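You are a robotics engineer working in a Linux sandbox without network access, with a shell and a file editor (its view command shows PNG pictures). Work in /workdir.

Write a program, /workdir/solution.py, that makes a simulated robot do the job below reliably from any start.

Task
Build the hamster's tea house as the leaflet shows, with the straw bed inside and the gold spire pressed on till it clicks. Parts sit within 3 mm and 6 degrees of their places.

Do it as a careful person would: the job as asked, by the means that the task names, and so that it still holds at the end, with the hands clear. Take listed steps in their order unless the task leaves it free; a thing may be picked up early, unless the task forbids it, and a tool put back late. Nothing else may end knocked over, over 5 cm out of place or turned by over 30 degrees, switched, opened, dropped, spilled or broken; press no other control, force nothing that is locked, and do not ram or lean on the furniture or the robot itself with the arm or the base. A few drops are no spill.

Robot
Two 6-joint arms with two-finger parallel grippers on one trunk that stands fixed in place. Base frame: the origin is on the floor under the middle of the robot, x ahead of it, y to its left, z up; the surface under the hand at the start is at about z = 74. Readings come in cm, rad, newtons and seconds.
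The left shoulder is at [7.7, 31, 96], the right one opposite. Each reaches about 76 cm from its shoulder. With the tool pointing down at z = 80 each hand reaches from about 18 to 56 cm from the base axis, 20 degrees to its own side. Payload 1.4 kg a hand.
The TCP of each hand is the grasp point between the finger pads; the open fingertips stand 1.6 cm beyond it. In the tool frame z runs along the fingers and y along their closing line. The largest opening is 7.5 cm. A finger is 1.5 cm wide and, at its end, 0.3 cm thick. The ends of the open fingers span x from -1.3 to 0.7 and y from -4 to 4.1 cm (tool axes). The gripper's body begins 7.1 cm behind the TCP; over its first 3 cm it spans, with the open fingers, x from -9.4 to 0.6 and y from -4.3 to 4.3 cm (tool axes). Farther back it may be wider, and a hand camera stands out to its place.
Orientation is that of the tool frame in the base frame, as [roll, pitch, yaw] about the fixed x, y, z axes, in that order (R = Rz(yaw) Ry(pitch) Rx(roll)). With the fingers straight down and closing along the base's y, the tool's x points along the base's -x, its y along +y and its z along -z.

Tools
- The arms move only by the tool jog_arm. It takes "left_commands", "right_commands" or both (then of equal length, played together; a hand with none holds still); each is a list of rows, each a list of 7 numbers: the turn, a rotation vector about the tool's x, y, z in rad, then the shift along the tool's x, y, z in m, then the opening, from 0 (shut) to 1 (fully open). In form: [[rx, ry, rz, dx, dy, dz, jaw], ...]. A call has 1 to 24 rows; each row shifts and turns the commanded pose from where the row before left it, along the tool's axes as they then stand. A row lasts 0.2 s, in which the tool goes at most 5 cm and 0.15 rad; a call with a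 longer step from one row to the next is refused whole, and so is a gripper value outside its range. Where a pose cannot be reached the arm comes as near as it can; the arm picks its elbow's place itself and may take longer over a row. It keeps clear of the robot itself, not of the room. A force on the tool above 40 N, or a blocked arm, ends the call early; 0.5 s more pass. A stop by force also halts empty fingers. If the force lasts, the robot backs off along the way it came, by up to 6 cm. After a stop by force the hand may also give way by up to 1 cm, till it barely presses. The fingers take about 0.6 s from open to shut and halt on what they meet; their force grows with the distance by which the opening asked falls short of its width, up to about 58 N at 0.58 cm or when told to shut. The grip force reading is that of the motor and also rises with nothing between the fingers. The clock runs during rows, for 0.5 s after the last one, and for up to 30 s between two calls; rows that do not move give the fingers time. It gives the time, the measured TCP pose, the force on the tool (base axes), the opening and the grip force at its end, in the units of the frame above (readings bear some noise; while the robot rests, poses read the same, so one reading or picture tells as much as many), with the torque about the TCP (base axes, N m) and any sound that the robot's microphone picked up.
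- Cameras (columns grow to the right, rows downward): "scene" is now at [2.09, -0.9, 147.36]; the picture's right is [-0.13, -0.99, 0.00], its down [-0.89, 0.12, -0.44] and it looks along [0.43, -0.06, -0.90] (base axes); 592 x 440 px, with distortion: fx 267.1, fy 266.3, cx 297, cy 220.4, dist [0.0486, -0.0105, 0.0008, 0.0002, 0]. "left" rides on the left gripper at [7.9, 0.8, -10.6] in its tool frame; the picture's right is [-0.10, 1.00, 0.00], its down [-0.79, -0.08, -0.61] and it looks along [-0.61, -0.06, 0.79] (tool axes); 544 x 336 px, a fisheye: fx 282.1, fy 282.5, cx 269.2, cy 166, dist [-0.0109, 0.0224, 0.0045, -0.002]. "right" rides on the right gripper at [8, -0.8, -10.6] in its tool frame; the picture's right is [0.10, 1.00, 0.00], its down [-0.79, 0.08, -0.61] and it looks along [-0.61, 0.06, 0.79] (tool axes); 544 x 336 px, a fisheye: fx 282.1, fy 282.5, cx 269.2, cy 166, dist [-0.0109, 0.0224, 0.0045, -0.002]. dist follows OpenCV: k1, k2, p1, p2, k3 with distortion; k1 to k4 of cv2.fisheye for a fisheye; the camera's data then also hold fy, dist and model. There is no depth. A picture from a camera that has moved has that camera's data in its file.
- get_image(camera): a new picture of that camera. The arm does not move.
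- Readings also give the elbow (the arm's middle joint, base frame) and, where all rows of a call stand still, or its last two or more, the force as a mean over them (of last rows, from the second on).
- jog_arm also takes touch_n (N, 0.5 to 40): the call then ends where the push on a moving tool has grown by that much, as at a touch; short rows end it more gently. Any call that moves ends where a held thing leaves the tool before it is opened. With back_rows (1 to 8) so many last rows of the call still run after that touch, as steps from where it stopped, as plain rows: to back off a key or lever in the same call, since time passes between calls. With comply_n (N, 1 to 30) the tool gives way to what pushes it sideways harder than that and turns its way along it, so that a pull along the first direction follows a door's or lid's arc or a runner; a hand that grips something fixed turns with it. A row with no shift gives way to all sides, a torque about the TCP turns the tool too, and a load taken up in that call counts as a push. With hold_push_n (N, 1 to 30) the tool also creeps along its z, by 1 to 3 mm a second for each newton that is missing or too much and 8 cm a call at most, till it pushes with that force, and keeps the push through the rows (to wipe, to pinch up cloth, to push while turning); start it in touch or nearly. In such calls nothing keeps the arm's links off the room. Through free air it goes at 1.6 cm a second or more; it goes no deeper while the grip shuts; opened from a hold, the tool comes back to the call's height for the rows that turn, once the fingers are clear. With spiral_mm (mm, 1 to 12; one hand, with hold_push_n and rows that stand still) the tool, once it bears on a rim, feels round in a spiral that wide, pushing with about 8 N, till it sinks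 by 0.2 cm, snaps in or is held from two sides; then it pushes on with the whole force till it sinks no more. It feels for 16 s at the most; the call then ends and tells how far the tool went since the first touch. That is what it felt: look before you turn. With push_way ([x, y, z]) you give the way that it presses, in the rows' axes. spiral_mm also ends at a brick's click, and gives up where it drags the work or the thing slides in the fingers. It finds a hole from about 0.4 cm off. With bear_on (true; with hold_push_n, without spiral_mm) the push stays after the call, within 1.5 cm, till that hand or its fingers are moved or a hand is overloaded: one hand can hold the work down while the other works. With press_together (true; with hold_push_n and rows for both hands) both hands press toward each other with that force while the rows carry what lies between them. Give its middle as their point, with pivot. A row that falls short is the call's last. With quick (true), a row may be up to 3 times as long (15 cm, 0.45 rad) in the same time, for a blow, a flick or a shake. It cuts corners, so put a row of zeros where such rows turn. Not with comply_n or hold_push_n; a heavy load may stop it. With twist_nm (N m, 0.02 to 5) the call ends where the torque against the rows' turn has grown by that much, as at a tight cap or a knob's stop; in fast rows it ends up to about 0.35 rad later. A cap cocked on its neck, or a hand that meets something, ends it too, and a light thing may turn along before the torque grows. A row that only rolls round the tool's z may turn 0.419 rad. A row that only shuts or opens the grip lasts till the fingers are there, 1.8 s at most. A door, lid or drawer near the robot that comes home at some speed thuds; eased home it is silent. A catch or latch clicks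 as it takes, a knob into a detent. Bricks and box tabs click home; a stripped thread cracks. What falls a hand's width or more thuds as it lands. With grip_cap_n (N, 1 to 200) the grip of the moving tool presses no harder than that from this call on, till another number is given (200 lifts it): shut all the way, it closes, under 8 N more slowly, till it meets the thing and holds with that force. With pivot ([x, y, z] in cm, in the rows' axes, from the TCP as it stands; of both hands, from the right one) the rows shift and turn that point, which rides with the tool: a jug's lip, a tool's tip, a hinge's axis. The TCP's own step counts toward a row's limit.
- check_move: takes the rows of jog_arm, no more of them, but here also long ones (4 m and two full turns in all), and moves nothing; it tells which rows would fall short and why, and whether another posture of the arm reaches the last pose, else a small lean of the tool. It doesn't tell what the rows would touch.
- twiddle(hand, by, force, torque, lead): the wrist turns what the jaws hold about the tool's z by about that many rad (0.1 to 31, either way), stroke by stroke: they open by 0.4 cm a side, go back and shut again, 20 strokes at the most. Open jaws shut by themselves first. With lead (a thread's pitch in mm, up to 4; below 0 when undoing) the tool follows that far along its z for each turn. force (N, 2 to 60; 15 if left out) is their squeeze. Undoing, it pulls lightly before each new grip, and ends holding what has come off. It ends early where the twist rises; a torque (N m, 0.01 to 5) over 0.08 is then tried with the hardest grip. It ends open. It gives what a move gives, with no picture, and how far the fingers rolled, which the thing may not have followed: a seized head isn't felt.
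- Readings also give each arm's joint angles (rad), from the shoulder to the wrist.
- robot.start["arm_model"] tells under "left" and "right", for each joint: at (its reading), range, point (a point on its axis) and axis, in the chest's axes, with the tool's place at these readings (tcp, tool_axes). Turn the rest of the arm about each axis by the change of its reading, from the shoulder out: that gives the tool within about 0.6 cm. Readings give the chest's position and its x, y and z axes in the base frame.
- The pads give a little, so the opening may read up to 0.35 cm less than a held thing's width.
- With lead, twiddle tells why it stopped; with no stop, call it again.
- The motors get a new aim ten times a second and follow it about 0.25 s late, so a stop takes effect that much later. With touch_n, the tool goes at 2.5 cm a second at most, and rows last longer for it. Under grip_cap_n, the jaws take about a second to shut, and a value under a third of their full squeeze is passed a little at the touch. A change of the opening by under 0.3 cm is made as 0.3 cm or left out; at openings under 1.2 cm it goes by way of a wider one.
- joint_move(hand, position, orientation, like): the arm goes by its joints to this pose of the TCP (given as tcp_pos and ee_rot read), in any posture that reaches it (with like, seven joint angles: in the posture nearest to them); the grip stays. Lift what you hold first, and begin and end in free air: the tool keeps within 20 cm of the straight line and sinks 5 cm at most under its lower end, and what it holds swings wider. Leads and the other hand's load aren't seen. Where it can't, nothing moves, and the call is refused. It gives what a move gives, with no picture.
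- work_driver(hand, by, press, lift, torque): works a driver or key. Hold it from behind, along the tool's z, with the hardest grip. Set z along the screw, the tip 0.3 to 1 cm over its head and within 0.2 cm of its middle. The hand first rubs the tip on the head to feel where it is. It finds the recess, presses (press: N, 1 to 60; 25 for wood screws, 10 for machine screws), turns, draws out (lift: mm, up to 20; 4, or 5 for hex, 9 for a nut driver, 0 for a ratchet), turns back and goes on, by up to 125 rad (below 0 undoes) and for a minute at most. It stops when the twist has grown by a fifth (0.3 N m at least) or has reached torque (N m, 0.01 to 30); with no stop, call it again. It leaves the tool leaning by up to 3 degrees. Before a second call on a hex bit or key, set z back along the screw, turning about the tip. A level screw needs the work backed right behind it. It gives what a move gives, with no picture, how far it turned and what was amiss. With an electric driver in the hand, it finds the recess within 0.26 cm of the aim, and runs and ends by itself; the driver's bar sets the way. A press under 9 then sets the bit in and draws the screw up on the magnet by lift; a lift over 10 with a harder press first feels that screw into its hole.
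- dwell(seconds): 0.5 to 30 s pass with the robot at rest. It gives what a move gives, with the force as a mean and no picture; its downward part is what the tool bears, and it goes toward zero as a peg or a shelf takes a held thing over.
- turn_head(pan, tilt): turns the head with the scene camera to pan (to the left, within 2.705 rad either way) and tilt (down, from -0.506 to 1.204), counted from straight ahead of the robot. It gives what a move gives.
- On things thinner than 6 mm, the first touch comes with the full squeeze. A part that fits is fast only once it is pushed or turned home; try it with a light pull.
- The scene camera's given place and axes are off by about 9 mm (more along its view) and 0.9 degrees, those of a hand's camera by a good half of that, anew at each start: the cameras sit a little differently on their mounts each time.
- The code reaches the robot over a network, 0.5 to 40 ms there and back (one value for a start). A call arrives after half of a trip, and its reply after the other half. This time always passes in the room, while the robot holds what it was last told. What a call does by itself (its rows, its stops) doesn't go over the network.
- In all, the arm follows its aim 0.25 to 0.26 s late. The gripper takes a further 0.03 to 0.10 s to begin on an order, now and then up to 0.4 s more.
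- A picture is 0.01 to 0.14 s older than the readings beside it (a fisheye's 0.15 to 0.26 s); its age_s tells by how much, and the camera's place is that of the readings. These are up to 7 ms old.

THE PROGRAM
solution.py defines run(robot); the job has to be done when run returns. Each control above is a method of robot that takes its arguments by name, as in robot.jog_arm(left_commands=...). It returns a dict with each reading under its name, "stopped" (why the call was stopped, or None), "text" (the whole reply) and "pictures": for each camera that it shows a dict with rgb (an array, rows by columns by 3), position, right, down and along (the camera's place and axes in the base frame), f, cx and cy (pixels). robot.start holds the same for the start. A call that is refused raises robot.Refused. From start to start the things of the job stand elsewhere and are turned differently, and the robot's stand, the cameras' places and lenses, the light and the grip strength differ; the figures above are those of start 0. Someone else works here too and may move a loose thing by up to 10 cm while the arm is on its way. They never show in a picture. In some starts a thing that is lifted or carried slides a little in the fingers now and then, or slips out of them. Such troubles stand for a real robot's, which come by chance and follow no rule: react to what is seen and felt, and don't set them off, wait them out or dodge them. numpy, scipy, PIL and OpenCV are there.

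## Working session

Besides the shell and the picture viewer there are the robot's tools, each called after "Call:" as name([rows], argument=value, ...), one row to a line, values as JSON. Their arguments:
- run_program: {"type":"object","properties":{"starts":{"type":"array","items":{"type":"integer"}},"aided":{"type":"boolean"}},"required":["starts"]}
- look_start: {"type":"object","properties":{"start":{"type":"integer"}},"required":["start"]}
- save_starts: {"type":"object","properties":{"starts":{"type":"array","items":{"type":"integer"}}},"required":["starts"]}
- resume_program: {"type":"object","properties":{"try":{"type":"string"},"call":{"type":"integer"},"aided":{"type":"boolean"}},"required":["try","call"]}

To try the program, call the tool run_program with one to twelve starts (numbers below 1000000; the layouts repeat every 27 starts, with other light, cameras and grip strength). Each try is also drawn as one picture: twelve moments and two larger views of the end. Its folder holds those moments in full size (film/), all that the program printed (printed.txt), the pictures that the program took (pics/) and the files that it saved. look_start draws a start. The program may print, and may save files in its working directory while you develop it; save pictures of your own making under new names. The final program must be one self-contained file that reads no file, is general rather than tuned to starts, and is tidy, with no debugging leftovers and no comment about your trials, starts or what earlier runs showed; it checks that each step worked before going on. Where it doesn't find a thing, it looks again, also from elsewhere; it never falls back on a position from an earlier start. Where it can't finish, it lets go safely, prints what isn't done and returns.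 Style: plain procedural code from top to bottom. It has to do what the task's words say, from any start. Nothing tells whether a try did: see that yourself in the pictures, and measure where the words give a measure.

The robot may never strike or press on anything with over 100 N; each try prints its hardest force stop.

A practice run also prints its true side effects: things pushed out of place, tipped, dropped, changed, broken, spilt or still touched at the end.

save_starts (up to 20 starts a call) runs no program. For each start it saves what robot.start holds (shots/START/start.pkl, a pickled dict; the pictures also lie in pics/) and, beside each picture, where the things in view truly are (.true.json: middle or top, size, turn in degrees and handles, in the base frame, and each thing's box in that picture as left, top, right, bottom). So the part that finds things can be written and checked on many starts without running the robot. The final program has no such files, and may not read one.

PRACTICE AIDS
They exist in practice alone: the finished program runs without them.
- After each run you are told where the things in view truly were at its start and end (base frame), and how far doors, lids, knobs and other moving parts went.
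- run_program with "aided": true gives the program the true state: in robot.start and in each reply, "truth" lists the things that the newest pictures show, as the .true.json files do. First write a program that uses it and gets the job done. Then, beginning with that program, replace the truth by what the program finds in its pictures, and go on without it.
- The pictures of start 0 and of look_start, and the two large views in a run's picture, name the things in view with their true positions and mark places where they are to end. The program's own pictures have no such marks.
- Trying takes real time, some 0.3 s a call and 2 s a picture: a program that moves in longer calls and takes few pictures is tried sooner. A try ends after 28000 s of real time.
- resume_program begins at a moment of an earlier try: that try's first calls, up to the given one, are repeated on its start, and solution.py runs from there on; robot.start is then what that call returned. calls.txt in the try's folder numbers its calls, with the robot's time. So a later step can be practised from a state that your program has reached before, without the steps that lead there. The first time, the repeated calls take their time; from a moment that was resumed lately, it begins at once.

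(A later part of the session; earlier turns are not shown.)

```bash
cd /workdir; cat src/p6_see.py src/p7_pick.py
```

```text
# ---------------------------------------------------------------- looking

MAT_COLOUR = np.array([82, 105, 85.0])


def make_view(picture, camera, parent):
    """A picture on a camera's node, scaled so that the lit mat has its usual colour."""
    rgb = picture['rgb'].astype(np.float32)
    soft = cv2.GaussianBlur(rgb, (0, 0), 1.5)[::2, ::2].reshape(-1, 3)
    warm, blue = np.log((soft[:, [0, 2]] + 8) / (soft[:, [1]] + 8)).T
    mat = soft[(warm < -0.1) & (np.abs(blue + 0.2) < 0.25) & (soft[:, 1] > 28)]
    if len(mat) > 600:
        S['gain'][camera] = MAT_COLOUR / np.median(mat[mat[:, 1] >= np.median(mat[:, 1])], axis=0)
    rgb *= S['gain'].get(camera, 1)
    lens = {key: picture.get(key) for key in ('f', 'fy', 'cx', 'cy', 'dist', 'model')}
    return dict(node(parent=parent), lens=lens, rgb=rgb, maps=colour_maps(rgb))


def take_view(camera, parent):
    return make_view(S['robot'].get_image(camera=camera)['pictures'][camera], camera, parent)


def sights():
    """All that can be seen or can hide something."""
    return S['things'] + S['room'][:1] + [piece for arm in S['arms'] for piece in arm['fingers'] + arm['body']]


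def landmarks():
    return [thing for thing in S['things'] if thing['fixed']]


def share_met(lines, things, wanted):
    """The share of these things' outlines that lay on edges of the pictures."""
    if lines is None:
        return 0.0
    numbers = [k for k, thing in enumerate(things) if any(thing is w for w in wanted)]
    mine = np.isin(lines['number'], numbers) & lines['clear']
    return lines['met'][mine].sum() / (mine.sum() + 3)


def calibrate(arm, views):
    """Finds how the camera sits on its hand, from the fingers' outlines."""
    pieces = arm['fingers'] + arm['body']
    loosen(arm['eye'], leeway(0.45, 0.6), arm['eye']['t'])
    lines = fit([(view, pieces, arm['fingers']) for view in views], [arm['eye']], 24)
    log('mount', arm['name'], share_met(lines, pieces, pieces), arm['eye']['prior'][3] @ arm['eye']['step'])  #D
    snap(views, lines, 'mount')  #D


def fit_widening(mover, views, wanted, spread, pivot, reach, spacing, widths=(1, 1.6, 2.5, 4)):
    """Moves a thing, or a camera's carrier, till the wanted things fit the pictures, searching wider while they fit poorly."""
    things, start, best = sights(), (mover['R'], mover['t']), (-1, None)
    for wider in widths:
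        mover['R'], mover['t'] = start
        loosen(mover, wider * spread, pivot)
        share = share_met(fit([(view, things, wanted) for view in views], [mover], min(int(wider * reach), 70), spacing), things, wanted)
        log('    widen', len(wanted), wider, reach, share, mover['step'])  #D
        if share > best[0] + 0.07:
            best = share, dict(mover)
        if share > 0.6:
            break
    mover.update(best[1])
    return best[0]


def find_board(picture):
    """The board's pose in the robot's frame, from a picture of the scene camera, whose node is put in place too."""
    camera = S['scene']
    camera['R'], camera['t'] = read = camera_pose(picture)
    view = make_view(picture, 'scene', camera)
    flat = np.stack(np.meshgrid(np.arange(0, 100, 0.5), np.arange(-90, 90, 0.5), [MAT_HEIGHT]), -1)[:, :, 0]
    most = 0
    for yaw in np.radians(np.arange(-20, 21, 2)):
        pixels = project(view, flat @ rz(yaw).T)
        green = lookup(view['maps'][GREEN], pixels) * inside(view, pixels)
        green = cv2.GaussianBlur(cv2.blur(green, (int(4 * MAT[0]), int(4 * MAT[1]))), (0, 0), 2)
        if green.max() > most:
            most, board = green.max(), (rz(yaw), rz(yaw) @ flat.reshape(-1, 3)[green.argmax()])
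    if most < 0.2:
        return None
    camera['R'], camera['t'] = chain(undo(board), read)
    share = fit_widening(camera, [view], landmarks(), leeway(1.2, 1.2), np.zeros(3), 8, 5)
    log('board', most, share, show(board))  #D
    R, t = chain(read, undo(world(camera)))
    sight = t - read[1]
    return (rz(rotv(R)[2]), t + sight * (MAT_HEIGHT - t[2]) / sight[2]) if share > 0.35 else None


def scene_view():
    view = take_view('scene', S['scene'])
    fit([(view, sights(), landmarks())], [loosen(S['scene'], leeway(0.1, 0.1), np.zeros(3))], 4)
    return view


def find_leaflet(view):
    """The space to keep out of behind the mat: the leaflet's if that shows, else all where it might stand."""
    leaflet = node(t=(19.5, 0, TABLE_TOP), model=LEAFLET)
    things = sights() + [leaflet]
    lines = fit([(view, things, [leaflet])], [loosen(leaflet, leeway((3, 5, 0.01), (0.1, 0.1, 8)), leaflet['t'])], 40, 3)
    log('leaflet', share_met(lines, things, [leaflet]), show(world(leaflet)))  #D
    if share_met(lines, things, [leaflet]) > 0.35:
        return node(*world(leaflet), leaflet_space(22.5))
    return node(t=(15.5, 0, TABLE_TOP), model=leaflet_space(36))


def hand_view(arm):
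    """A picture from a hand at rest, with the hand fitted to the landmarks."""
    view = take_view(arm['name'], arm['eye'])
    spread = np.linalg.cholesky(uncertainty(arm)[2])
    blur = view['lens']['f'] * (np.linalg.norm(spread[:3]) / 25 + np.linalg.norm(spread[3:]))
    view['share'] = fit_widening(arm['tool'], [view], landmarks(), spread, arm['tool']['t'], np.clip(1.5 * blur, 8, 50), 5)
    return view


def look(arms, part=None, spread=None, pivot=None, reach=12):
    """Finds where these hands truly are, and fits a part within its spread. Gives the views and how well the part fits."""
    rest(arms[0], 3)
    views, things, share = [hand_view(arm) for arm in arms], sights(), 0.0
    free, wanted = [arm['tool'] for arm in arms], [mark for mark in landmarks() if mark is not part]
    if part is not None:
        fit_widening(part, views, [part], spread, pivot, reach, 3, (1, 2.5))
        free, wanted = free + [part], wanted + [part]
    lines = fit([(view, things, wanted) for view in views], free, 4, 3.5)
    snap(views, lines)  #D
    if part is not None:
        share = share_met(lines, things, [part])
    log('look', [(a['name'], round(v['share'], 2), difference(world(a['tool']), tool_pose(a, a['q'])) * [1, 1, 1, 57, 57, 57]) for a, v in zip(arms, views)])  #D
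    if part is not None: log('  part', part['kind']['name'], share, part['prior'][3] @ part['step'] * [1, 1, 1, 57, 57, 57], show(world(part)))  #D
    for arm, view in zip(arms, views):
        if view['share'] > 0.3:
            learn(arm)
    return views, share


# ---------------------------------------------------------------- finding loose parts

def middle_of(part):
    R, t = world(part)
    return t + R @ part['kind']['middle']


def ground(centre, radius, things):
    """A function that gives the height of the surface under points near the centre."""
    steps = np.arange(-radius, radius + 0.2, 0.2)
    eye = np.r_[centre[:2], 600]
    rays = np.stack(np.meshgrid(steps, steps, [-600], indexing='ij'), -1).reshape(-1, 3)
    rays /= np.linalg.norm(rays, axis=1)[:, None]
    heights = np.maximum(600 + cast(things, eye, rays)[0] * rays[:, 2], TABLE_TOP).reshape(len(steps), -1)
    return lambda points: heights[tuple(np.clip(np.round((points[:, :2] - centre[:2] + radius) / 0.2), 0, len(steps) - 1).astype(int).T)]


def stray_colour(view, sort, things):
    """A map of the pixels in the part's own colour that no known thing accounts for."""
    own = view['maps'][sort['colour']]
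    pixels = np.stack(np.meshgrid(np.arange(0, own.shape[1], 2), np.arange(0, own.shape[0], 2)), -1)
    colour = cast(things, world(view)[1], rays_of(view, pixels.reshape(-1, 2)))[1].reshape(pixels.shape[:2])
    known = cv2.dilate(np.isin(colour, (sort['colour'], HAND)).astype(np.uint8), np.ones((3, 3), np.uint8))
    return own * (1 - cv2.resize(known, own.shape[::-1], interpolation=cv2.INTER_NEAREST))


def likely_places(view, sort, stray, count):
    """Places on the table where the stray colour gathers in a patch of the part's size."""
    flat = np.stack(np.meshgrid(np.arange(-21, 24, 0.25), np.arange(-56, 52, 0.25), [0.5 * sort['middle'][2]]), -1)[:, :, 0]
    pixels = project(view, flat)
    plan = lookup(stray, pixels) * inside(view, pixels, 0)
    size = sort['radius'] / 0.25
    patch = cv2.GaussianBlur(plan, (0, 0), 0.4 * size) - 0.7 * cv2.GaussianBlur(plan, (0, 0), size)
    places = []
    while len(places) < count and patch.max() > 0.04:
        places.append(flat.reshape(-1, 3)[patch.argmax()])
        patch[np.linalg.norm(flat - places[-1], axis=2) < 1.2 * sort['radius']] = 0
    return places


def patch_of(view, sort, stray, place, things):
    """A grid of pixels round a place, with their rays, their colours and how far known things let them see."""
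    eye = world(view)[1]
    half = 1.5 * sort['radius'] * view['lens']['f'] / np.linalg.norm(place - eye)
    pixels = project(view, place) + np.stack(np.meshgrid(*[np.linspace(-half, half, 30)] * 2), -1)
    rays, seen = rays_of(view, pixels.reshape(-1, 2)), inside(view, pixels, 0).ravel()
    return dict(eye=eye, rays=rays[seen], far=cast(things, eye, rays[seen])[0], stray=lookup(stray, pixels).ravel()[seen],
                maps=np.array([lookup(one, pixels).ravel()[seen] for one in view['maps']]))


def overlap(patch, part):
    """How well the part's colours cover those of a patch (0 to 1), and the shift that would centre them."""
    far, colour, _, _ = cast([part], patch['eye'], patch['rays'])
    shown = far < patch['far'] + 0.3
    tinted = np.flatnonzero(shown & (colour != ANY))
    own = shown & (colour == part['kind']['colour'])
    if not own.any() or patch['stray'].sum() < 1:
        return 0.0, np.zeros(3)
    rays = np.array([patch['stray'] @ patch['rays'], patch['rays'][own].sum(0)])
    ends = rays * (middle_of(part) - patch['eye'])[2] / rays[:, 2:]
    return patch['maps'][colour[tinted], tinted].sum() / (len(tinted) + patch['stray'][~own].sum()), ends[0] - ends[1]


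def lay(part, R, middle, under, downhill):
    """Lays a part, turned so, on the surface under its middle; over a step it leans till it lies lowest."""
    sort, lowest = part['kind'], np.inf
    for lean in np.arange(0, 0.75 if downhill.any() else 0.01, 0.07):
        leaned = rotm(np.cross(Z, downhill) * lean) @ R
        points = (sort['sole'] - sort['middle']) @ leaned.T + middle
        rise = (under(points) - points[:, 2]).max()
        if rise < lowest - 0.03:
            lowest, part['R'], part['t'] = rise, leaned, middle - leaned @ sort['middle'] + rise * Z


def resting_spread(part, shift, turn):
    """A part that lies level can only slide and swivel; one that leans over a step is less sure."""
    up = Z @ world(part)[0]
    level = min(abs(degrees_between(up, Z) - degrees_between(Z @ face, Z)) for face, _ in part['kind']['rests']) < 2.5
    return leeway((shift, shift, 0.04 if level else 0.2), (0.7, 0.7, turn) if level else (4, 4, turn))


def guesses(patch, part, place, things):
    """The best matching ways for the part to rest near a place. A spire may lie close beside a step as well as over it."""
    sort, best = part['kind'], []
    under = ground(place, 2 * sort['radius'] + 1, things)
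    ring = lathe((0.8 * sort['radius'], 0))
    heights = under(place + ring)
    surfaces = [(under, -unit(heights @ ring) * (np.linalg.norm(heights @ ring) > sort['radius']))]
    if sort is SPIRE and np.ptp(heights) > 0.5:
        surfaces.append((lambda points: heights.min(), np.zeros(3)))
    for surface, downhill in surfaces:
        found = []
        for face, turns in sort['rests']:
            for yaw in np.arange(0, 2 * np.pi / turns - 0.01, np.pi / 12):
                middle = place
                for _ in range(3):
                    lay(part, rz(yaw) @ face, middle, surface, downhill)
                    match, shift = overlap(patch, part)
                    found.append((match, part['R'], part['t']))
                    middle = middle + shift * min(1, 0.5 * sort['radius'] / (np.linalg.norm(shift) + 1e-6))
                found[-3:] = [max(found[-3:], key=lambda guess: guess[0])]
        best += sorted(found, key=lambda guess: -guess[0])[:4]
    return best


def find_in(view, part):
    """Looks for a part all over a picture and leaves it at the best match. Tells how good that is (0 to 1)."""
    sort, things = part['kind'], [thing for thing in sights() if thing is not part]
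    solid = [thing for thing in S['things'] if thing is not part and thing['parent'] is None]
    stray, before = stray_colour(view, sort, things), dict(part)
    best = 0.0, part['R'], part['t']
    for place in likely_places(view, sort, stray, 3):
        patch = patch_of(view, sort, stray, place, things)
        for first, part['R'], part['t'] in [(overlap(patch, before)[0], *world(before))] + guesses(patch, part, place, solid):
            if first > 0.2 and first > 0.6 * best[0]:
                loosen(part, resting_spread(part, 0.5, 8), middle_of(part))
                reach = int(np.clip(view['lens']['f'] / np.linalg.norm(place - patch['eye']), 6, 16))
                lines = fit([(view, things + [part], [part])], [part], reach, 2.5)
                merit = (overlap(patch, part)[0] + share_met(lines, things + [part], [part])) / 2
                log('    guess', sort['name'], place, first, merit, show(world(part)))  #D
                if merit > best[0]:
                    best = merit, part['R'], part['t']
    merit, part['R'], part['t'] = best
    if sort is STOREY:  # its ends look alike: the top is where it was before, or else where toppling off the mat takes it
        outward = unit(part['t'] - np.clip(part['t'], (4 - MAT[0], 4 - MAT[1], -9), (MAT[0] - 4, MAT[1] - 4, 9)))
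        if part['R'][:, 2] @ (before['R'][:, 2] + 0.5 * outward) < 0:
            part['R'], part['t'] = chain(world(part), (DOWN, 2 * sort['middle']))
    log('find', sort['name'], merit, show(world(part)))  #D
    return merit


# ---------------------------------------------------------------- picking up

def spot(view, part, least=0.4):
    """Takes a part's place from a picture, if it shows there."""
    before = part['R'], part['t']
    if find_in(view, part) > least:
        part['fixed'], part['lost'] = False, False
        return True
    part['R'], part['t'] = before
    return False


def glance(part, point, again=True):
    """Looks for a part with the camera of a hand that can see this point of the table; one that shows only at the
    picture's side gets a second look."""
    for arm in sorted(free_arms(), key=lambda arm: -arm['side'] * point[1]):
        pose = viewpoint(arm, point + lathe((2, 0.5), n=6), obstacles(part), (24, 28, 33), (75, 60, 45))
        if pose is not None and route(arm, pose) is not None:
            travel(arm, pose)
            set_jaws(arm, 7.5)
            if not spot(look([arm])[0][0], part, 0.45):
                return False
            return not again or np.linalg.norm(middle_of(part) - point) < 7 or glance(part, middle_of(part), False)
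    return False


def locate(part):
    """Finds a part anew: the head's camera gives a hint, and the hands' cameras search the table from there."""
    for arm in S['arms']:
        park(arm)
    hint = middle_of(part)
    if spot(scene_view(), part, 0.15) and glance(part, middle_of(part)):
        return
    points = [np.array([x, y, 0.0]) for x in (-12, 11) for y in (-42, -26, -9, 9, 26, 42)]
    for point in [hint * [1, 1, 0]] + sorted(points, key=lambda point: np.linalg.norm(point - hint)):
        if glance(part, point):
            return
    part['lost'] = True
    raise Trouble('the %s is nowhere to be seen' % part['kind']['name'])


def hidden(view, part):
    """Whether other things keep most of a part from a camera."""
    return len(outline(view, sights(), [part])['point']) < 0.25 * len(outline(view, [part], [part])['point'])


def recheck(arm, part, thorough):
    """Looks at a part from the hand over it, and all round it if it is not quite there. Tells whether its place is known."""
    if part['fixed']:
        views, share = look([arm], part, leeway((0.08, 0.15, 0.03), (1, 3, 2)), part['t'] + 0.5 * Z)
        return share > 0.3 or spot(views[0], part)
    views, share = look([arm], part, resting_spread(part, 0.3, 4), middle_of(part))
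    if share > 0.5 and not thorough or hidden(views[0], part):
        return not thorough
    return spot(views[0], part) or share > 0.35


def nearest_turn(part, hold, pose):
    """Renames the part's like sides so that the hold comes nearest to a pose of the tool. Gives the hold's pose."""
    turns = part['kind']['turns']
    part['R'] = max((part['R'] @ rz(2 * np.pi * k / turns) for k in range(turns)), key=lambda R: np.trace(R @ hold[0] @ pose[0].T))
    return chain(world(part), hold)


def lift_neighbour(part, seats):
    """Where a part in its holder is in the way of a loose part, one hand holds it aside. Gives the other hand's grip."""
    waiting = [thing for thing in S['things'][2:] if thing['fixed'] and not thing['built']]
    for neighbour in waiting if not part['fixed'] and len(free_arms()) == 2 else ():
        home = world(neighbour)
        if np.linalg.norm(home[1] - part['t']) < 14:
            neighbour['t'] = home[1] - 50 * Z
            plan, neighbour['t'] = plan_move(part, seats, 1), home[1]
            if plan is not None:
                neighbour.update(arms=[other(plan['arm'])], holder=seats_at(neighbour['kind'], home, 1.0))
                try:
                    park(pick(neighbour, neighbour['holder']))
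                finally:
                    del neighbour['arms']
                return plan
    return None


def approach(part, seats):
    """Brings a hand close over the part and looks, till the part lies as the grip was planned for."""
    for attempt in range(6):
        if part['lost'] or not (attempt or part['fixed'] or any_grip(part)):
            locate(part)
        plan = plan_move(part, seats, 2) or plan_draw(part) or lift_neighbour(part, seats)
        if plan is None:
            part['lost'] = not part['fixed']
            raise Trouble('there is no way to grip the ' + part['kind']['name'])
        arm, planned = plan['arm'], chain(world(part), plan['hold'])
        log('plan', arm['name'], plan['cost'], 'open', plan['opening'], 'lean', degrees_between(planned[0][:, 2], -Z), show(planned), 'to', show(plan['seat']), plan['seat'][2:])  #D
        part['failures'].append((arm, planned[0]))
        set_jaws(arm, plan['opening'])
        travel(arm, lifted(planned, 4))
        for close in (False, True):
            part['lost'] = not recheck(arm, part, attempt == 0 and not close)
            pose = nearest_turn(part, plan['hold'], planned)
            moved = difference(pose, planned, FINGER_END * Z)
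            if part['lost'] or np.linalg.norm(moved[:3]) > 0.7 or np.linalg.norm(moved[3:]) > 0.15:
                break
            if close:
                return plan
            glide(arm, lifted(pose, 1.8), 1.0)
        if attempt == 0 or not part['lost']:
            part['failures'].pop()
    raise Trouble('the %s does not lie still' % part['kind']['name'])


def grasp(part, plan):
    """Goes down on the part and shuts the fingers, which square it up between them."""
    arm, goal = plan['arm'], chain(world(part), plan['hold'])
    trim(arm, lifted(goal, 1.5), FINGER_END * Z, (0.15, 0.5, 2, 2))
    glide(arm, lifted(goal, 0.4), 0.7)
    trim(arm, goal, FINGER_END * Z, (0.1, 0.1, 1.5, 1.5))
    log('grasp miss', difference(goal, world(arm['tool']), FINGER_END * Z))  #D
    arm['width'] = plan['width']
    set_jaws(arm, 0, grip_cap_n=20 if part['kind'] is BED else 35)
    log('gap', arm['gap'], 'force', S['reply'][arm['name'] + '_grip_force'])  #D
    if not holding(arm):
        raise Trouble('the fingers have missed the ' + part['kind']['name'])
    part['from'] = (*world(part), part['fixed'])
    attach(part, arm['tool'])
    point = part['R'] @ plan['point'] + part['t']
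    part['R'] = rotm(np.cross(part['R'] @ plan['hold'][0][:, 1], Y)) @ part['R']
    part['t'] = point * [1, 0, 1] - part['R'] @ plan['point']
    arm['held'], arm['bound'], part['fixed'] = part, plan['seat'], False


def draw_out(part, plan):
    """Sets the fingertips to a part and draws it a little way."""
    arm, pose, tips = plan['arm'], chain(world(part), plan['hold']), FINGER_END * Z
    trim(arm, lifted(pose, 1.2), tips, (0.07, 0.2, 2, 2))
    trim(arm, lifted(pose, 0.7), tips, (0.1, 0.1, 2, 2))
    trim(arm, lifted(pose, 0.3), tips, (0.07, 0.07, 2, 2))
    trim(arm, pose, tips, (0.12, 0.05, 3, 3), 5)
    log('astride', difference(pose, world(arm['tool']), tips), S['reply'][arm['name'] + '_contact_force'])  #D
    S['robot'].get_image(camera=arm['name'])  #D
    for share in np.linspace(0, 1, 7)[1:] ** 1.5:
        trim(arm, drawn(pose, share * plan['way']), tips, (0.08 + 0.15 * share, 0.08, 3, 3), 4)
        log('drawn', difference(pose, world(arm['tool']), tips), S['reply'][arm['name'] + '_contact_force'])  #D
        S['robot'].get_image(camera=arm['name'])  #D
    rest(arm)
    glide(arm, lifted(world(arm['tool']), 4), 0.5)
    part['t'], part['failures'] = part['t'] + 0.7 * plan['way'], []
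    part['lost'] = not recheck(arm, part, True)


def pick(part, seats):
    """Takes a part up. Gives the arm, which is bound for one of the seats or for a place on the way."""
    for _ in range(4):
        plan = approach(part, seats)
        if 'way' not in plan:
            grasp(part, plan)
            glide(plan['arm'], lifted(world(plan['arm']['tool']), 3.5), 0.5)
            return plan['arm']
        draw_out(part, plan)
    raise Trouble('the %s cannot be drawn clear' % part['kind']['name'])
```

```bash
cd /workdir; cat src/p8_place.py src/p9_job.py
```

```text
# ---------------------------------------------------------------- putting in place

SHOULDER = np.eye(6)[1]
STIFFNESS = np.array([80, 80, 80, 10, 10, 10]) * 100.0  # N cm per rad


def over(arm, seat, height=0.0):
    """The tool's pose that has the held part at this height over the seat."""
    return chain(lifted(seat, height), undo((arm['held']['R'], arm['held']['t'])))


def lead_point(arm):
    """The point of the held part that meets the seat first, in the tool's frame."""
    return arm['held']['R'] @ arm['held']['kind']['entry'] + arm['held']['t']


def height_over(arm, seat):
    return -difference(over(arm, seat), world(arm['tool']), lead_point(arm))[2]


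def seat_for(arm, seats):
    """The seat that is easiest to reach with the part as it is held, or None."""
    part = arm['held']
    costs = [strain(arm, over(arm, seat), seat[2] + HOVER) + 0.8 * seat[3] for seat in seats]
    for k in np.argsort(costs)[:40]:
        there = node(*seats[k][:2], part['model'])
        if costs[k] < np.inf and finger_room(arm, over(arm, seats[k]), there, arm['width'], obstacles(part))[0] < np.inf:
            return seats[k]
    return None


def watch(arm, seat):
    """Brings the other hand to where its camera sees the held part go into the seat, across the holder's own view."""
    part, watcher = arm['held'], other(arm)
    sort = part['kind']
    if watcher['held'] is not None:
        return [arm]
    poses = [over(arm, seat, height) for height in (0, seat[2] + HOVER)]
    entry = seat[1] + sort['entry'] + seat[2] * Z
    points = entry + np.array([[x, y, z] for x in SIGNS for y in SIGNS for z in (0.3, 1.5)]) * [sort['span'], sort['span'], 1]
    pose = viewpoint(watcher, points, obstacles(part) + arm['fingers'] + arm['body'], (24, 28, 33, 39), (35, 25, 45, 55, 15),
                     entry - world(arm['eye'])[1], [joints_for(arm, pose)[0] for pose in poses])
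    log('watch', pose and show(pose))  #D
    if pose is None:
        return [arm]
    travel(watcher, pose)
    if watcher['gap'] < 6:
        set_jaws(watcher, 7.5)
    return [arm, watcher]


def look_at_load(arms, scale):
    """Finds how the part sits between the pads, where it may have slid or swivelled."""
    part = arms[0]['held']
    spread = leeway((0.2, 0.04, 0.2), (0.8, 4, 3 if part['kind'] is TOP_ROOF else 0.8))
    return look(arms, part, scale * spread, Z, 4 + 8 * scale)[0]


def on_arc(arm, seat, height):
    """The tool's pose at a height over a seat's mouth, on the arc by which the shoulder alone lowers the part into it."""
    q = joints_for(arm, over(arm, seat, seat[2] - 0.05))[0]
    rate = difference(tool_pose(arm, q + 1e-3 * SHOULDER), tool_pose(arm, q), lead_point(arm))[2] * 1e3
    return tool_pose(arm, q + (height + 0.05) / rate * SHOULDER)


def line_up(arms, seat, height, coarse):
    """Brings the held part to a height over its seat's mouth, as the cameras see it."""
    arm = arms[0]
    slack = np.array([0.09 if coarse else 0.06, 0.2, 1.0, np.clip(4 / arm['held']['kind']['span'], 0.6, 2)])
    for turn in range(6):
        goal, point = over(arm, seat, seat[2] + height) if coarse else on_arc(arm, seat, height), lead_point(arm)
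        log('line up', coarse, turn, difference(goal, world(arm['tool']), point) * [1, 1, 1, 57, 57, 57])  #D
        if turn and not joint_step(arm, goal, point, 1.5 * slack).any():
            return
        if turn == 0 and height_over(arm, seat) > seat[2] + height + 1:
            glide(arm, lifted(goal, 0.3), 0.8)
        trim(arm, goal, point, slack * [1, 1, 1.3, 1] if turn else slack * [1.6, 1, 0.7, 1])
        look_at_load(arms, 0.4)


def lower(arm, seat):
    """Lets the held part down, by small taps till it has entered the seat and then with a light push.
    Gives the height at which it has come to rest."""
    point, stick = lead_point(arm), arm['stick'].copy()
    stalled, least = 0, np.inf
    while stalled < 6:
        height = height_over(arm, seat)
        stalled, least = stalled + 1 if height > least - 0.03 else 0, min(least, height)
        log('  lower', height, difference(over(arm, seat), world(arm['tool']), point) * [1, 1, 1, 57, 57, 57], 'F', S['reply'][arm['name'] + '_contact_force'])  #D
        if height < 0.03:
            break
        if height > seat[2] - 0.25:
            tap(arm, joint_step(arm, on_arc(arm, seat, height - seat[2] - 0.14), point, (0.12, 0.05, 2, 2)))
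        else:
            goal = over(arm, seat, max(height - (0.35 if height > seat[2] - 0.8 or height < 1 else 0.8), -0.15))
            nudge(arm, joint_step(arm, goal, point, (0.15, 0.1, 1.5, 1.5)), 2.0)
    arm['stick'] = stick
    return height


def clicked():
    return 'snap' in S['heard'] or 'click' in S['heard']


def unhand(arm):
    """Opens the fingers where they are."""
    part, arm['held'] = arm['held'], None
    rest(arm)
    if part is not None:
        attach(part, None)
    set_jaws(arm, max(arm['gap'], arm['width']) + 1.2)


def grip_higher(arm):
    """Shifts the fingers up a part that stands in its seat, if they reach so low that they would bear on its base."""
    part = arm['held']
    R, t = world(part)
    lowest = ((hand_points(arm, arm['q'], arm['gap'])[0] - t) @ R[:, 2]).min()
    log('lowest', lowest)  #D
    if lowest < 0.2:
        unhand(arm)
        trim(arm, lifted(world(arm['tool']), 0.55 - lowest), FINGER_END * Z, (0.08, 0.1, 2, 2))
        attach(part, arm['tool'])
        arm['held'] = part
        set_jaws(arm, 0)


def press(arm, seat):
    """Pushes the held part straight down, harder and harder. Tells whether it has clicked."""
    if not clicked():
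        grip_higher(arm)
    for force in range(4, 28, 2):
        give = -force * joint_slopes(arm, lead_point(arm))[2] / STIFFNESS
        if clicked() or not command(arm, [arm['motor'] + give + np.clip(give, -FRICTION, FRICTION)] * 2):
            break
        log('  press', force, height_over(arm, seat), difference(over(arm, seat), world(arm['tool']), lead_point(arm)) * [1, 1, 1, 57, 57, 57], 'F', S['reply'][arm['name'] + '_contact_force'], clicked())  #D
    rest(arm)
    return clicked()


def insert(arms, seat):
    """Lines the held part up and lowers it. Where it catches on the rim, it is lifted and tried a little to the side."""
    arm, S['heard'], mouth = arms[0], '', seat[2]
    pins = arm['held']['kind']['pins'] * (mouth > 1)
    for aside in [np.zeros(3)] * 2 + list(lathe((0.1, 0), n=6)[[0, 3, 1, 4, 2, 5]]):
        aimed = (seat[0], seat[1] + aside, mouth, seat[3])
        if pins:
            line_up(arms, aimed, pins + 0.4, True)
        line_up(arms, aimed, 0.45, False)
        lower(arm, aimed)
        look_at_load(arms, 0.4)
        height = height_over(arm, seat)
        log('lowered', height, difference(seat, world(arm['held'])) * [1, 1, 1, 57, 57, 57])  #D
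        if press(arm, seat) if arm['held']['kind'] is SPIRE and height < seat[2] - 0.12 else height < max(0.18, 0.1 * seat[2]):
            return
        mouth = np.clip(height, seat[2], seat[2] + 0.3)
        glide(arm, lifted(world(arm['tool']), max(mouth + pins + 1 - height, 0.5)), 0.5)
        anchor(arm)
        look_at_load(arms, 1)
    raise Trouble('the %s does not go in' % arm['held']['kind']['name'])


def let_go(arm):
    unhand(arm)
    glide(arm, lifted(world(arm['tool']), 4), 0.8)


def set_down(arm, seat):
    """Puts the held part on the mat."""
    part = arm['held']
    look_at_load([arm], 1)
    glide(arm, over(arm, seat, 0.8), 0.8)
    trim(arm, over(arm, seat, 0.5), lead_point(arm), (0.3, 0.2, 1.5, 3))
    lower(arm, seat)
    let_go(arm)
    if not recheck(arm, part, True):
        raise Trouble('the %s has rolled away' % part['kind']['name'])


def sits(arms, part, seat):
    """Whether the cameras see a part in its place, and not stuck on its way down."""
    home = part['R'], part['t'] = lifted(seat, -seat[3])
    views, share = look(arms, part, leeway(0.1, 1.2), home[1])
    for height in np.arange(seat[3], 0.3, -0.4):
        best, part['R'], part['t'] = dict(part), *lifted(home, height)
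        stuck = fit_widening(part, views, [part], leeway(0.12, 1.2), part['t'], 6, 3, (1,))
        log('  stuck at', height, stuck, part['t'][2] - home[1][2])  #D
        if stuck > share + 0.1:
            share = stuck
        else:
            part.update(best)
    miss = difference(home, world(part))
    log('placed', share, miss * [1, 1, 1, 57, 57, 57])  #D
    part['fixed'] = share > 0.2
    return share > 0.2 and np.linalg.norm(miss[:3]) < 0.28 and np.degrees(np.linalg.norm(miss[3:])) < 4


def place(arm, seat, base):
    """Takes the held part to a seat, which is on the board or on a base, and sees that it stays there."""
    part = arm['held']
    travel(arm, over(arm, seat, seat[2] + HOVER))
    if not seat[2]:
        return set_down(arm, seat)
    arms = watch(arm, seat)
    views = look_at_load(arms, 1)
    if base is not None:
        on_base = chain(undo(world(base)), seat)
        fit_widening(base, views, [base], leeway((0.1, 0.1, 0.05), (0.5, 0.5, 1)), base['t'], 6, 3, (1,))
        seat = (*chain(world(base), on_base), *seat[2:])
    insert(arms, seat)
    let_go(arm)
    if not sits(arms, part, seat):
        glide(arm, lifted(world(arm['tool']), 3), 1.5)
        if not sits(arms, part, seat):
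            raise Trouble('the %s has not stayed in its place' % part['kind']['name'])
# ---------------------------------------------------------------- the job

def new_part(sort, at=None):
    """A part in its holder, or one that has yet to be found."""
    part = node(t=(0, 0, -50) if at is None else at, model=sort['model'])
    part.update(kind=sort, fixed=at is not None, lost=at is None, built=False, failures=[])
    S['things'].append(part)
    return part


def set_board(board):
    """Takes the board's pose in the robot's frame into each arm's faults."""
    R, t = undo(board)
    for arm in S['arms']:
        arm['fault'][0], arm['fault'][6:9] = rotv(R)[2], R @ arm['foot'] + t - arm['foot']
    take_readings(S['reply'])


def set_up(robot):
    S.update(robot=robot, reply=robot.start, heard='', gain={}, scene=node(), room=[node(model=TABLE), node(model=ROOM_WALL)],
             arms=[new_arm(robot.start, 'left', 1), new_arm(robot.start, 'right', -1)],
             things=[dict(node(model=model), fixed=True) for model in (board_model(), floor_model())])
    S['parts'] = dict(
        bed=[new_part(BED)], posts=[new_part(POST, at) for at in POST_HOLDERS],
        paper=[new_part(LONG_WALL, PAPER_HOLDER)], doorway=[new_part(LONG_WALL, DOOR_HOLDER)],
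        windows=[new_part(SHORT_WALL, at) for at in WINDOW_HOLDERS], railings=[new_part(RAIL, at) for at in RAIL_HOLDERS],
        wide_roof=[new_part(WIDE_ROOF)], storey=[new_part(STOREY)], top_roof=[new_part(TOP_ROOF)], spire=[new_part(SPIRE)])
    set_board((np.eye(3), np.array([45, 0, MAT_HEIGHT])))


def survey():
    """Finds the board, tells the hands where they are, and notes where the loose parts lie."""
    first = [make_view(S['robot'].start['pictures'][arm['name']], arm['name'], arm['eye']) for arm in S['arms']]
    for arm in S['arms']:
        anchor(arm)
        set_jaws(arm, 7.5)
        if not follow(arm, paced(straight(arm, world(arm['tool']), parked(arm)), 3.5)):
            raise Trouble('the %s arm was stopped' % arm['name'])
    for pan, tilt in ((0, 1.05), (0.3, 0.9), (-0.3, 0.9), (0, 0.7)):
        S['robot'].turn_head(pan=pan, tilt=tilt)
        S['robot'].dwell(seconds=0.5)
        board = find_board(S['robot'].get_image(camera='scene')['pictures']['scene'])
        if board is not None:
            break
    else:
        raise Trouble('the mat with the kit is not to be seen')
    set_board(board)
    view = scene_view()
    S['room'].append(find_leaflet(view))
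    for name in ('wide_roof', 'top_roof', 'storey', 'bed', 'spire'):
        spot(view, S['parts'][name][0])
    snap([view], outline(view, sights(), S['things'], 3), 'scene')  #D
    for arm, start_view in zip(S['arms'], first):
        travel(arm, viewpoint(arm, np.array([[0, 4 * arm['side'], DECK]]), [], (32, 35), (70, 60, 50)))
        rest(arm, 3)
        calibrate(arm, [start_view, take_view(arm['name'], arm['eye'])])
        if look([arm])[0][0]['share'] < 0.3:
            raise Trouble('the %s hand does not recognise the board' % arm['name'])
        park(arm)


def steps():
    """The leaflet's steps: a part, what it goes on (the board if nothing is named), its turn and place on that, and how deep."""
    parts = S['parts']
    todo = [(parts['bed'][0], None, 0, (MIDDLE, 0, DECK), 0.3)]
    todo += [(post, None, 0, at, 1.0) for post, at in zip(parts['posts'], POST_HOLES)]
    todo += [(wall, None, np.pi / 2, (MIDDLE, y, DECK), 7.2) for wall, y in zip(parts['windows'], (-SIDE, SIDE))]
    todo += [(parts['doorway'][0], None, 0, (FRONT, 0, DECK), 7.2), (parts['paper'][0], None, 0, (BACK, 0, DECK), 7.2)]
    todo += [(rail, None, 0, (VERANDA, y, 0.2), 1.0) for rail, y in zip(parts['railings'], (5, -5))]
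    return todo + [(parts['wide_roof'][0], None, 0, (MIDDLE, 0, DECK + 6.55), 1.0),
                   (parts['storey'][0], parts['wide_roof'][0], 0, (0, 0, 1.2), 1.7),
                   (parts['top_roof'][0], parts['storey'][0], 0, (0, 0, 2.8), 0.8),
                   (parts['spire'][0], parts['top_roof'][0], 0, (0, 0, 4.2), 0.9)]


def resting_places(part):
    return [seat for _, seats in stations(part) for seat in seats]


def recover():
    """After a step has gone wrong: draws the hands up, and gives up a part that is no longer between the fingers."""
    for arm in S['arms']:
        part = arm['held']
        if part is not None and holding(arm):
            glide(arm, lifted(world(arm['tool']), 2), 0.8)
        elif part is not None or arm['jaw'] == 0:
            let_go(arm)
            if part is not None and np.linalg.norm((part['t'] - part['from'][1])[:2]) < 1:
                part['R'], part['t'], part['fixed'] = part['from']
            elif part is not None:
                (part['R'], part['t']), part['lost'] = on_mat(part['kind'], part['R'], part['t'] * [1, 1, 0]), True


def bring(part, seats, base=None):
    """Brings a part to one of the seats, by way of others where it has to be gripped anew."""
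    setbacks = 0
    for _ in range(14):
        try:
            arm = next((arm for arm in S['arms'] if arm['held'] is part), None)
            if arm is None:
                arm = pick(part, seats)
            else:
                look_at_load([arm], 1)
                seat = None if setbacks in (3, 6) else seat_for(arm, seats)
                arm['bound'] = seat or seat_for(arm, resting_places(part)) or arm['bound']
            arrived = any(arm['bound'] is seat for seat in seats)
            place(arm, arm['bound'], base if arrived else None)
            part['failures'], aside = [], other(arm)['held']
            if aside is not None:
                bring(aside, aside['holder'])
            if arrived:
                return
        except Trouble as trouble:
            log('TROUBLE', trouble)  #D
            setbacks += 1
            if setbacks > 7:
                raise
            recover()
    raise Trouble('the %s cannot be brought to its place' % part['kind']['name'])


def lay_down(arm):
    """Lets go of a part safely: in a holder or on a free spot if one can be reached, else on what lies under it."""
    part = arm['held']
    seat = seat_for(arm, resting_places(part))
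    try:
        if seat is not None:
            place(arm, seat, None)
    except Trouble:
        recover()
    if arm['held'] is not None:
        R, t = world(part)
        points = part['kind']['skin'] @ R.T + t
        air = (points[:, 2] - ground(t, 2 * part['kind']['radius'], obstacles(part))(points)).min()
        glide(arm, lifted(world(arm['tool']), 0.2 - air), 0.8)
        let_go(arm)


def empty_hands():
    for arm in S['arms']:
        if arm['held'] is not None:
            lay_down(arm)


def clear_the_way(part, later):
    """Moves a loose part to a free place now, if the house, the mat or the later parts will be in the way of gripping it."""
    try:
        if part['lost'] or part['kind'] is SPIRE:
            locate(part)
        things, S['things'] = S['things'], S['things'][:2] + [node(model=HOUSE)] + later
        hemmed_in = any_grip(part, 16) is None
        S['things'] = things
        log('hemmed in', part['kind']['name'], hemmed_in)  #D
        if hemmed_in and resting_places(part):
            bring(part, resting_places(part))
    except Trouble as trouble:
        print('Left for later:', trouble)
        recover()
        empty_hands()


def install(part, base, yaw, at, depth):
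    """A wall is let go before it is quite down. It slides the rest of the way, and only if it runs in both grooves."""
    pose = chain(world(base or node()), (rz(yaw), np.array(at, float)))
    drops = (2, 3, 4.5) if depth > 5 else (0,)
    bring(part, [seat for drop in drops for seat in seats_at(part['kind'], pose, depth, drop)], base)
    part['built'] = True


def withdraw():
    """Leaves both hands empty and clear of the work."""
    for action in (recover, empty_hands, lambda: park(S['arms'][0]), lambda: park(S['arms'][1])):
        try:
            action()
        except (Trouble, S['robot'].Refused) as trouble:
            print('While withdrawing:', trouble)


def run(robot):
    robot = Recorder(robot)  #D
    cv2.setNumThreads(1)
    set_up(robot)
    try:
        survey()
        checkpoint('surveyed')  #D
        late = [step[0] for step in steps()[-3:]]
        for k in (2, 1, 0):
            clear_the_way(late[k], late[k + 1:])
        for step in steps():
            S['next'] = sum(step[0]['built'] for step in steps()); checkpoint('step %d %s' % (S['next'], step[0]['kind']['name']))  #D
            install(*step)
        print('The tea house is built.')
    except (Trouble, robot.Refused) as trouble:
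        log(traceback.format_exc())  #D
        print('Stopped: %s. Not in place: %s.' % (trouble, ', '.join(step[0]['kind']['name'] for step in steps() if not step[0]['built'])))
    withdraw()
    view = scene_view(); snap([view], outline(view, sights(), S['things'], 3), 'end'); checkpoint('end')  #D
```

```bash
cd /workdir; cat src/dev.py off.py lim.py x2.py last.py; cat ov.py zp.py; ls runs | tail -15; df -h /workdir | tail -1
```

```text
# ---- development aids (never in the final file)
import time, pickle, io, base64, os, traceback
np.set_printoptions(precision=2, suppress=True, linewidth=200)
DEV = dict(n=0, rec=[], t=0, t0=time.time(), cpu0=time.process_time(), out=None, snaps=True, dir='.')
def log(*a):
    if DEV['out'] is None: DEV['out'] = open(os.path.join(DEV['dir'], 'log.txt'), 'w')
    DEV['out'].write('[%d] ' % DEV['n'] + ' '.join('%.2f' % x if isinstance(x, (float, np.floating)) else str(x) for x in a) + '\n'); DEV['out'].flush()
def _names():
    out = {}
    for k, v in globals().items():
        if k.isupper() and k not in ('S', 'DEV'):
                out[k] = v
                if 'model' in v: out[k + '.model'] = v['model']
            elif isinstance(v, list) and v and isinstance(v[0], dict):
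                for i, w in enumerate(v): out['%s.%d' % (k, i)] = w
    return out
def dumps(x):
    ids = {id(v): k for k, v in _names().items()}
    class P(pickle.Pickler):
        def persistent_id(s, o): return ids.get(id(o))
    b = io.BytesIO(); P(b).dump(x); return b.getvalue()
def loads(b):
    names = _names()
    class U(pickle.Unpickler):
        def persistent_load(s, k): return names[k]
    return U(io.BytesIO(b)).load()
def slim(r):
    r = {k: v for k, v in r.items() if k not in ('arm_model',)}
    r['pictures'] = {c: {k: v for k, v in p.items() if k != 'rgb'} for c, p in (r.get('pictures') or {}).items()}
    return r
def checkpoint(label):
    log('=====', label, 'robot t', DEV['t'], 'real', time.time() - DEV['t0'], 'cpu', time.process_time() - DEV['cpu0'])
    if DEV['snaps']:
        st = {k: v for k, v in S.items() if k not in ('robot', 'views')}; st['reply'] = slim(st['reply'])
        open(os.path.join(DEV['dir'], 'ck_%04d.pkl' % DEV['n']), 'wb').write(dumps(st))
        flush()
def flush():
    if DEV.get('looks'): pickle.dump(DEV['looks'], open(os.path.join(DEV['dir'], 'looks.pkl'), 'wb'))
    if DEV['rec']: pickle.dump(DEV['rec'], open(os.path.join(DEV['dir'], 'rec.pkl'), 'wb'))
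class Recorder:
    def __init__(s, robot):
        s.r = robot; s.start = robot.start; s.Refused = robot.Refused
        DEV['rec'].append((DEV['n'], 'start', {}, slim(robot.start)))
    def __getattr__(s, name):
        def call(**k):
            DEV['n'] += 1
            if time.time() - DEV['t0'] > DEV.get('limit', 3300): raise TimeoutError('dev limit')
            try: r = getattr(s.r, name)(**k)
            except s.Refused as e:
                DEV['rec'].append((DEV['n'], name, k, str(e))); log('REFUSED', name, e); raise
            DEV['rec'].append((DEV['n'], name, k, slim(r))); DEV['t'] = r.get('t', DEV['t'])
            if r.get('truth'): DEV['truth'] = r['truth']
            return r
        return call
def overlay(view, lines, job=0, sc=2):
    im = cv2.resize(np.clip(view['rgb'], 0, 255).astype('u1')[..., ::-1], None, fx=sc, fy=sc, interpolation=cv2.INTER_CUBIC)
    if lines is not None:
        for i in np.flatnonzero(lines['job'] == job) if 'job' in lines else range(len(lines['pixel'])):
            p = (lines['pixel'][i] + .5) * sc - .5
            c = (255, 255, 0) if 'met' not in lines else (0, 255, 0) if lines['met'][i] else (255, 0, 255) if lines['clear'][i] else (255, 100, 0)
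            cv2.circle(im, (int(round(p[0] * 16)), int(round(p[1] * 16))), 14, c, -1, cv2.LINE_AA, 4)
    return im[::-1, ::-1].copy() if view['lens']['model'] == 'fisheye' else im
def snap(views, lines, label=''):
    if DEV['snaps']:
        DEV.setdefault('looks', []).append((DEV['n'], [world(v) for v in views], [(t['kind']['name'] if 'kind' in t else '', *world(t), t['parent'] is not None) for t in sights()], dict(S['gain'])))
        for j, v in enumerate(views):
            cv2.imwrite(os.path.join(DEV['dir'], 'o_%04d_%s%d.jpg' % (DEV['n'], label, j)), overlay(v, lines, j), [1, 80])
def show(pose):
    return 't %s r %s' % (pose[1].round(2), np.degrees(rotv(pose[0])).round(1))
import sys,pickle,glob,json,time
import build
exec(compile(build.source(),'sol','exec'))
from show import grid
cv2.setNumThreads(1)
DEV['dir']='/workdir/v'; DEV['snaps']=False
class Start:
    class Refused(Exception): pass
    def __init__(s,n): s.start=pickle.load(open(f'shots/{n}/start.pkl','rb'))
from tl import things as truth_things
def floor_of(s):
    T=truth_things(s)
    for t in T:
        if 'floor' in t['name']: return t['centre'][:2]
    for t in T:
        if 'doorway' in t['name']: return [round(t['centre'][0]+.8,1),round(t['centre'][1]-21.5,1)]
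    for t in T:
        if 'paper' in t['name']: return [round(t['centre'][0]-5.2,1),round(t['centre'][1]-30,1)]
    p=[t['centre'] for t in T if 'railing' in t['name']]
    return [round(max(c[0] for c in p)+2.5,1),round(p[0][1]+32.5,1)]
NAMES=dict(bed='straw',wide_roof='wide',storey='storey',top_roof='pointed',spire='spire')
def true_of(s,key):
    F=np.r_[floor_of(s),75.7]
    for t in truth_things(s):
        if NAMES[key] in t['name']: return np.array(t['centre'])-F,t['yaw'],t['tilt']
class Diverged(Exception): pass
def rundir(run): return glob.glob(f'/workdir/runs/{run}*')[0]
def load_rec(run):
    d=rundir(run); rec=pickle.load(open(d+'/rec.pkl','rb'))
    files=sorted(glob.glob(d+'/pics/*.png'),key=lambda f:int(f.split('/')[-1].split('_')[0]))
    first=[f for f in files if f.split('/')[-1].startswith('000_')]; rest_=[f for f in files if f not in first]; k=0
    for n,name,kw,r in rec:
        if isinstance(r,dict):
            for c,p in r['pictures'].items():
                if name=='start': p['file']=([f for f in first if c in f.split('/')[-1]] or [None])[0]
                elif k<len(rest_):
                    while k<len(rest_)-1 and not (c in rest_[k].split('/')[-1] and np.allclose(json.load(open(rest_[k][:-3]+'json'))['position'],p['position'])): k+=1
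                    p['file']=rest_[k]; k+=1
    return {n:(name,kw,r) for n,name,kw,r in rec}
def with_rgb(r):
    r=dict(r); r['pictures']={c:dict(p,rgb=cv2.imread(p['file'])[...,::-1].copy()) for c,p in r['pictures'].items() if p.get('file')}; return r
class Replay:
    class Refused(Exception): pass
    def __init__(s,run,n=0):
        s.rec=load_rec(run); s.start=with_rgb(s.rec[min(s.rec)][2]); DEV['n']=n
    def __getattr__(s,name):
        def call(**k):
            DEV['n']+=1
            if DEV['n'] not in s.rec or s.rec[DEV['n']][0]!=name: raise Diverged(DEV['n'],name)
            r=s.rec[DEV['n']][2]
            if isinstance(r,str): raise s.Refused(r)
            return with_rgb(r)
        return call
def restore(run,n):
    S.clear(); S.update(loads(open(rundir(run)+'/ck_%04d.pkl'%n,'rb').read())); S['robot']=Replay(run,n); return S['robot']
def view_at(n):
    """the picture of call n on the present state's camera"""
    r=with_rgb(S['robot'].rec[n][2]); c,p=list(r['pictures'].items())[0]
    return make_view(p,c,S['scene'] if c=='scene' else S['arms'][c=='right']['eye'])
import types
def replay(run,n,stop,fn):
    """replays fn from checkpoint n; gives (views,lines) of the snap at call `stop`"""
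    restore(run,n); got={}
    class Done(Exception): pass
    def sn(views,lines,label=''):
        if DEV['n']>=stop: got.update(views=views,lines=lines); raise Done
    g=globals(); old=g['snap']; g['snap']=sn
    try: fn()
    except Done: pass
    g['snap']=old
    return got['views'],got['lines']
def wire(im,view,things,sc,col=(0,255,255)):
    for th in things:
        R,t=world(th); m=th['model']
        for a,b in m['points'][m['edges']]:
            p=(project(view,np.linspace(a,b,6)@R.T+t)+.5)*sc-.5
            if view['lens']['model']=='fisheye': p=np.array(im.shape[1::-1])-1-p
            cv2.polylines(im,[np.round(p*16).astype('i4')],False,col,1,cv2.LINE_AA,4)
    return im
def nextstep(): install(*steps()[S['next']])
def pts(make,g): return np.vstack([c for c,_ in make(g)])
def bundle(G,jobs,free,keys,reach=4,sig=.3,spacing=3):
    allth={id(t):t for j in jobs for t in j[1]}.values()
    L=gather(jobs,free,reach,spacing); cols=np.zeros((len(L['job']),len(keys))); cache={}
    for j,(v,things,wanted) in enumerate(jobs):
        for k,th in enumerate(things):
            m=(L['job']==j)&(L['number']==k)
            if not m.any() or 'make' not in th: continue
            if id(th['make']) not in cache:
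                p0=pts(th['make'],G); cache[id(th['make'])]=[(pts(th['make'],{**G,key:G[key]+.01})-p0)/.01 for key in keys]
            e=th['model']['edges'][L['edge'][m]]; s=L['share'][m][:,None]; R=world(th)[0]
            for c,d in enumerate(cache[id(th['make'])]):
                if not d.any(): continue
                D=(d[e[:,0]]*(1-s)+d[e[:,1]]*s)@R.T
                cols[m,c]=((project(v,L['point'][m]+1e-3*D)-L['pixel'][m])*L['normal'][m]).sum(1)*1e3*sig
    L['slopes']=np.hstack([L['slopes'],cols])
    start=np.concatenate([t['step'] for t in free]+[np.zeros(len(keys))])
    step,firm=settle(L,start,np.zeros_like(start),(reach/2,reach/3,reach/3,reach/4))
    for k,t in enumerate(free): set_step(t,(start+step)[6*k:6*k+6])
    sd=np.sqrt(np.diag(np.linalg.inv(firm)))[6*len(free):]*sig
    for c,key in enumerate(keys): G[key]+=step[6*len(free)+c]*sig
    remake(G,allth)
    print('met',L['met'][L['clear']].mean().round(3),'rms',L['miss'][L['met']].std().round(3),' '.join('%s=%.2f(%.2f)'%(k,G[k],e) for k,e in zip(keys,sd)))
    return L
def remake(G,things):
    sh={}
    for th in things:
        if 'make' in th:
            if id(th['make']) not in sh: sh[id(th['make'])]=shape(th['make'](G))
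            th['model']=sh[id(th['make'])]
def collect(run,n,stop,fn=None):
    """replays from checkpoint n; gives frozen (n, views, things) of each look up to call `stop`"""
    restore(run,n); got=[]
    class Done(Exception): pass
    def sn(views,lines,label=''):
        th=[dict(node(*world(t),t['model']),kind=t.get('kind'),fixed=t.get('fixed'),held=t['parent'] is not None) for t in sights()]
        got.append((DEV['n'],[dict(node(*world(v)),lens=v['lens'],rgb=v['rgb'].astype('f2')) for v in views],th))
        if DEV['n']>=stop: raise Done
    g=globals(); old=g['snap']; g['snap']=sn
    try: (fn or nextstep)()
    except (Done,Diverged,Trouble) as e: print(run,n,'ended',DEV['n'],type(e).__name__,e)
    g['snap']=old
    return got
def thaw(v):
    v['rgb']=v['rgb'].astype('f4'); v['maps']=colour_maps(v['rgb']); return v
DEV['limit'] = 12000
def run(robot):
    robot = Recorder(robot); cv2.setNumThreads(1); done = []
    try:
        if DEV.get('resume'):
            S.update(loads(base64.b64decode(DEV['resume']))); S['robot'] = robot
        else:
            set_up(robot); survey(); S['next'] = 0; checkpoint('surveyed')
            late = [step[0] for step in steps()[-3:]]
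            for k in (2, 1, 0): clear_the_way(late[k], late[k + 1:])
        for k, step in list(enumerate(steps()))[S['next']:LAST]:
            S['next'] = k
            if k in SKIP: continue
            checkpoint('step %d %s' % (k, step[0]['kind']['name']))
            install(*step); done.append(k)
        S['next'] = LAST
        for arm in S['arms']: park(arm)
        view = scene_view(); snap([view], outline(view, sights(), S['things'], 3), 'end')
    except Exception: log(traceback.format_exc()); print(traceback.format_exc()[-400:])
    checkpoint('end'); flush(); print('done', done)
LAST = 1; SKIP = (); DEV['limit'] = 1500
# ov.py RUN scale ncols name[:x0,y0,x1,y1] ...   (names are prefixes after o_; coordinates in the 2x overlay)
import sys,glob,cv2
from show import grid
run=sys.argv[1]; sc=float(sys.argv[2]); ims=[]
for a in sys.argv[4:]:
    n,*c=a.split(':'); num,*rest=n.split('_')
    d=run if '/' in run else glob.glob(f'runs/{run}*')[0]
    for f in sorted(glob.glob(f"{d}/o_{int(num):04d}_{'_'.join(rest)}*.jpg")):
        im=cv2.imread(f)
        if c: x0,y0,x1,y1=map(int,c[0].split(',')); im=im[y0:y1,x0:x1]
        im=cv2.resize(im,None,fx=sc,fy=sc,interpolation=cv2.INTER_AREA if sc<1 else cv2.INTER_CUBIC)
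        cv2.putText(im,f.split('o_')[-1][:-4],(5,20),0,0.6,(0,255,255),2); ims.append(im)
grid(ims,int(sys.argv[3]))
# zp.py RUN name half scale ncols calls...: raw crops round a part with its wire, from looks.pkl
from off import *
run,name,h,sc,nc=sys.argv[1:6]; h=int(h); sc=int(sc)
cks=sorted(glob.glob(rundir(run)+'/ck_*')); restore(run,int(cks[0][-8:-4])); L=pickle.load(open(rundir(run)+'/looks.pkl','rb'))
ims=[]; key,*k=name.split(':'); p=S['parts'][key][int(k[0]) if k else 0]; idx=[t is p for t in sights()].index(True)
for n,poses,th,gain in L:
    if str(n) in sys.argv[6:]:
        for j,pose in enumerate(poses):
            m=n-len(poses)+1+j; v=view_at(m); v['parent']=None; v['R'],v['t']=pose
            q=node(th[idx][1],th[idx][2],p['model']); c=project(v,q['t']+q['R']@p['kind']['middle']).astype(int)
            im=np.clip(v['rgb'],0,255).astype('u1')[...,::-1]
            if v['lens']['model']=='fisheye': im=im[::-1,::-1]; c=np.array(im.shape[1::-1])-1-c
            im=cv2.resize((255*(im/255.)**0.8).astype('u1'),None,fx=sc,fy=sc,interpolation=cv2.INTER_CUBIC)
            for w in ((0,1) if os.environ.get('W') else (0,)):
                a=wire(im.copy(),v,[q],sc) if w else im
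                a=np.pad(a,((h*sc,)*2,(h*sc,)*2,(0,0)))[max(c[1],0)*sc:(max(c[1],0)+2*h)*sc,max(c[0],0)*sc:(max(c[0],0)+2*h)*sc].copy()
                cv2.putText(a,str(m),(5,20),0,0.6,(0,255,255),2); ims.append(a)
grid(ims,int(nc))
027_start73
027_start87
027_start91
028_start100
028_start114
028_start118
028_start55
028_start58
028_start62
028_start65
028_start75
028_start78
028_start83
028_start90
028_start94
/dev/vda        252G  5.8G   76G   8% /
```

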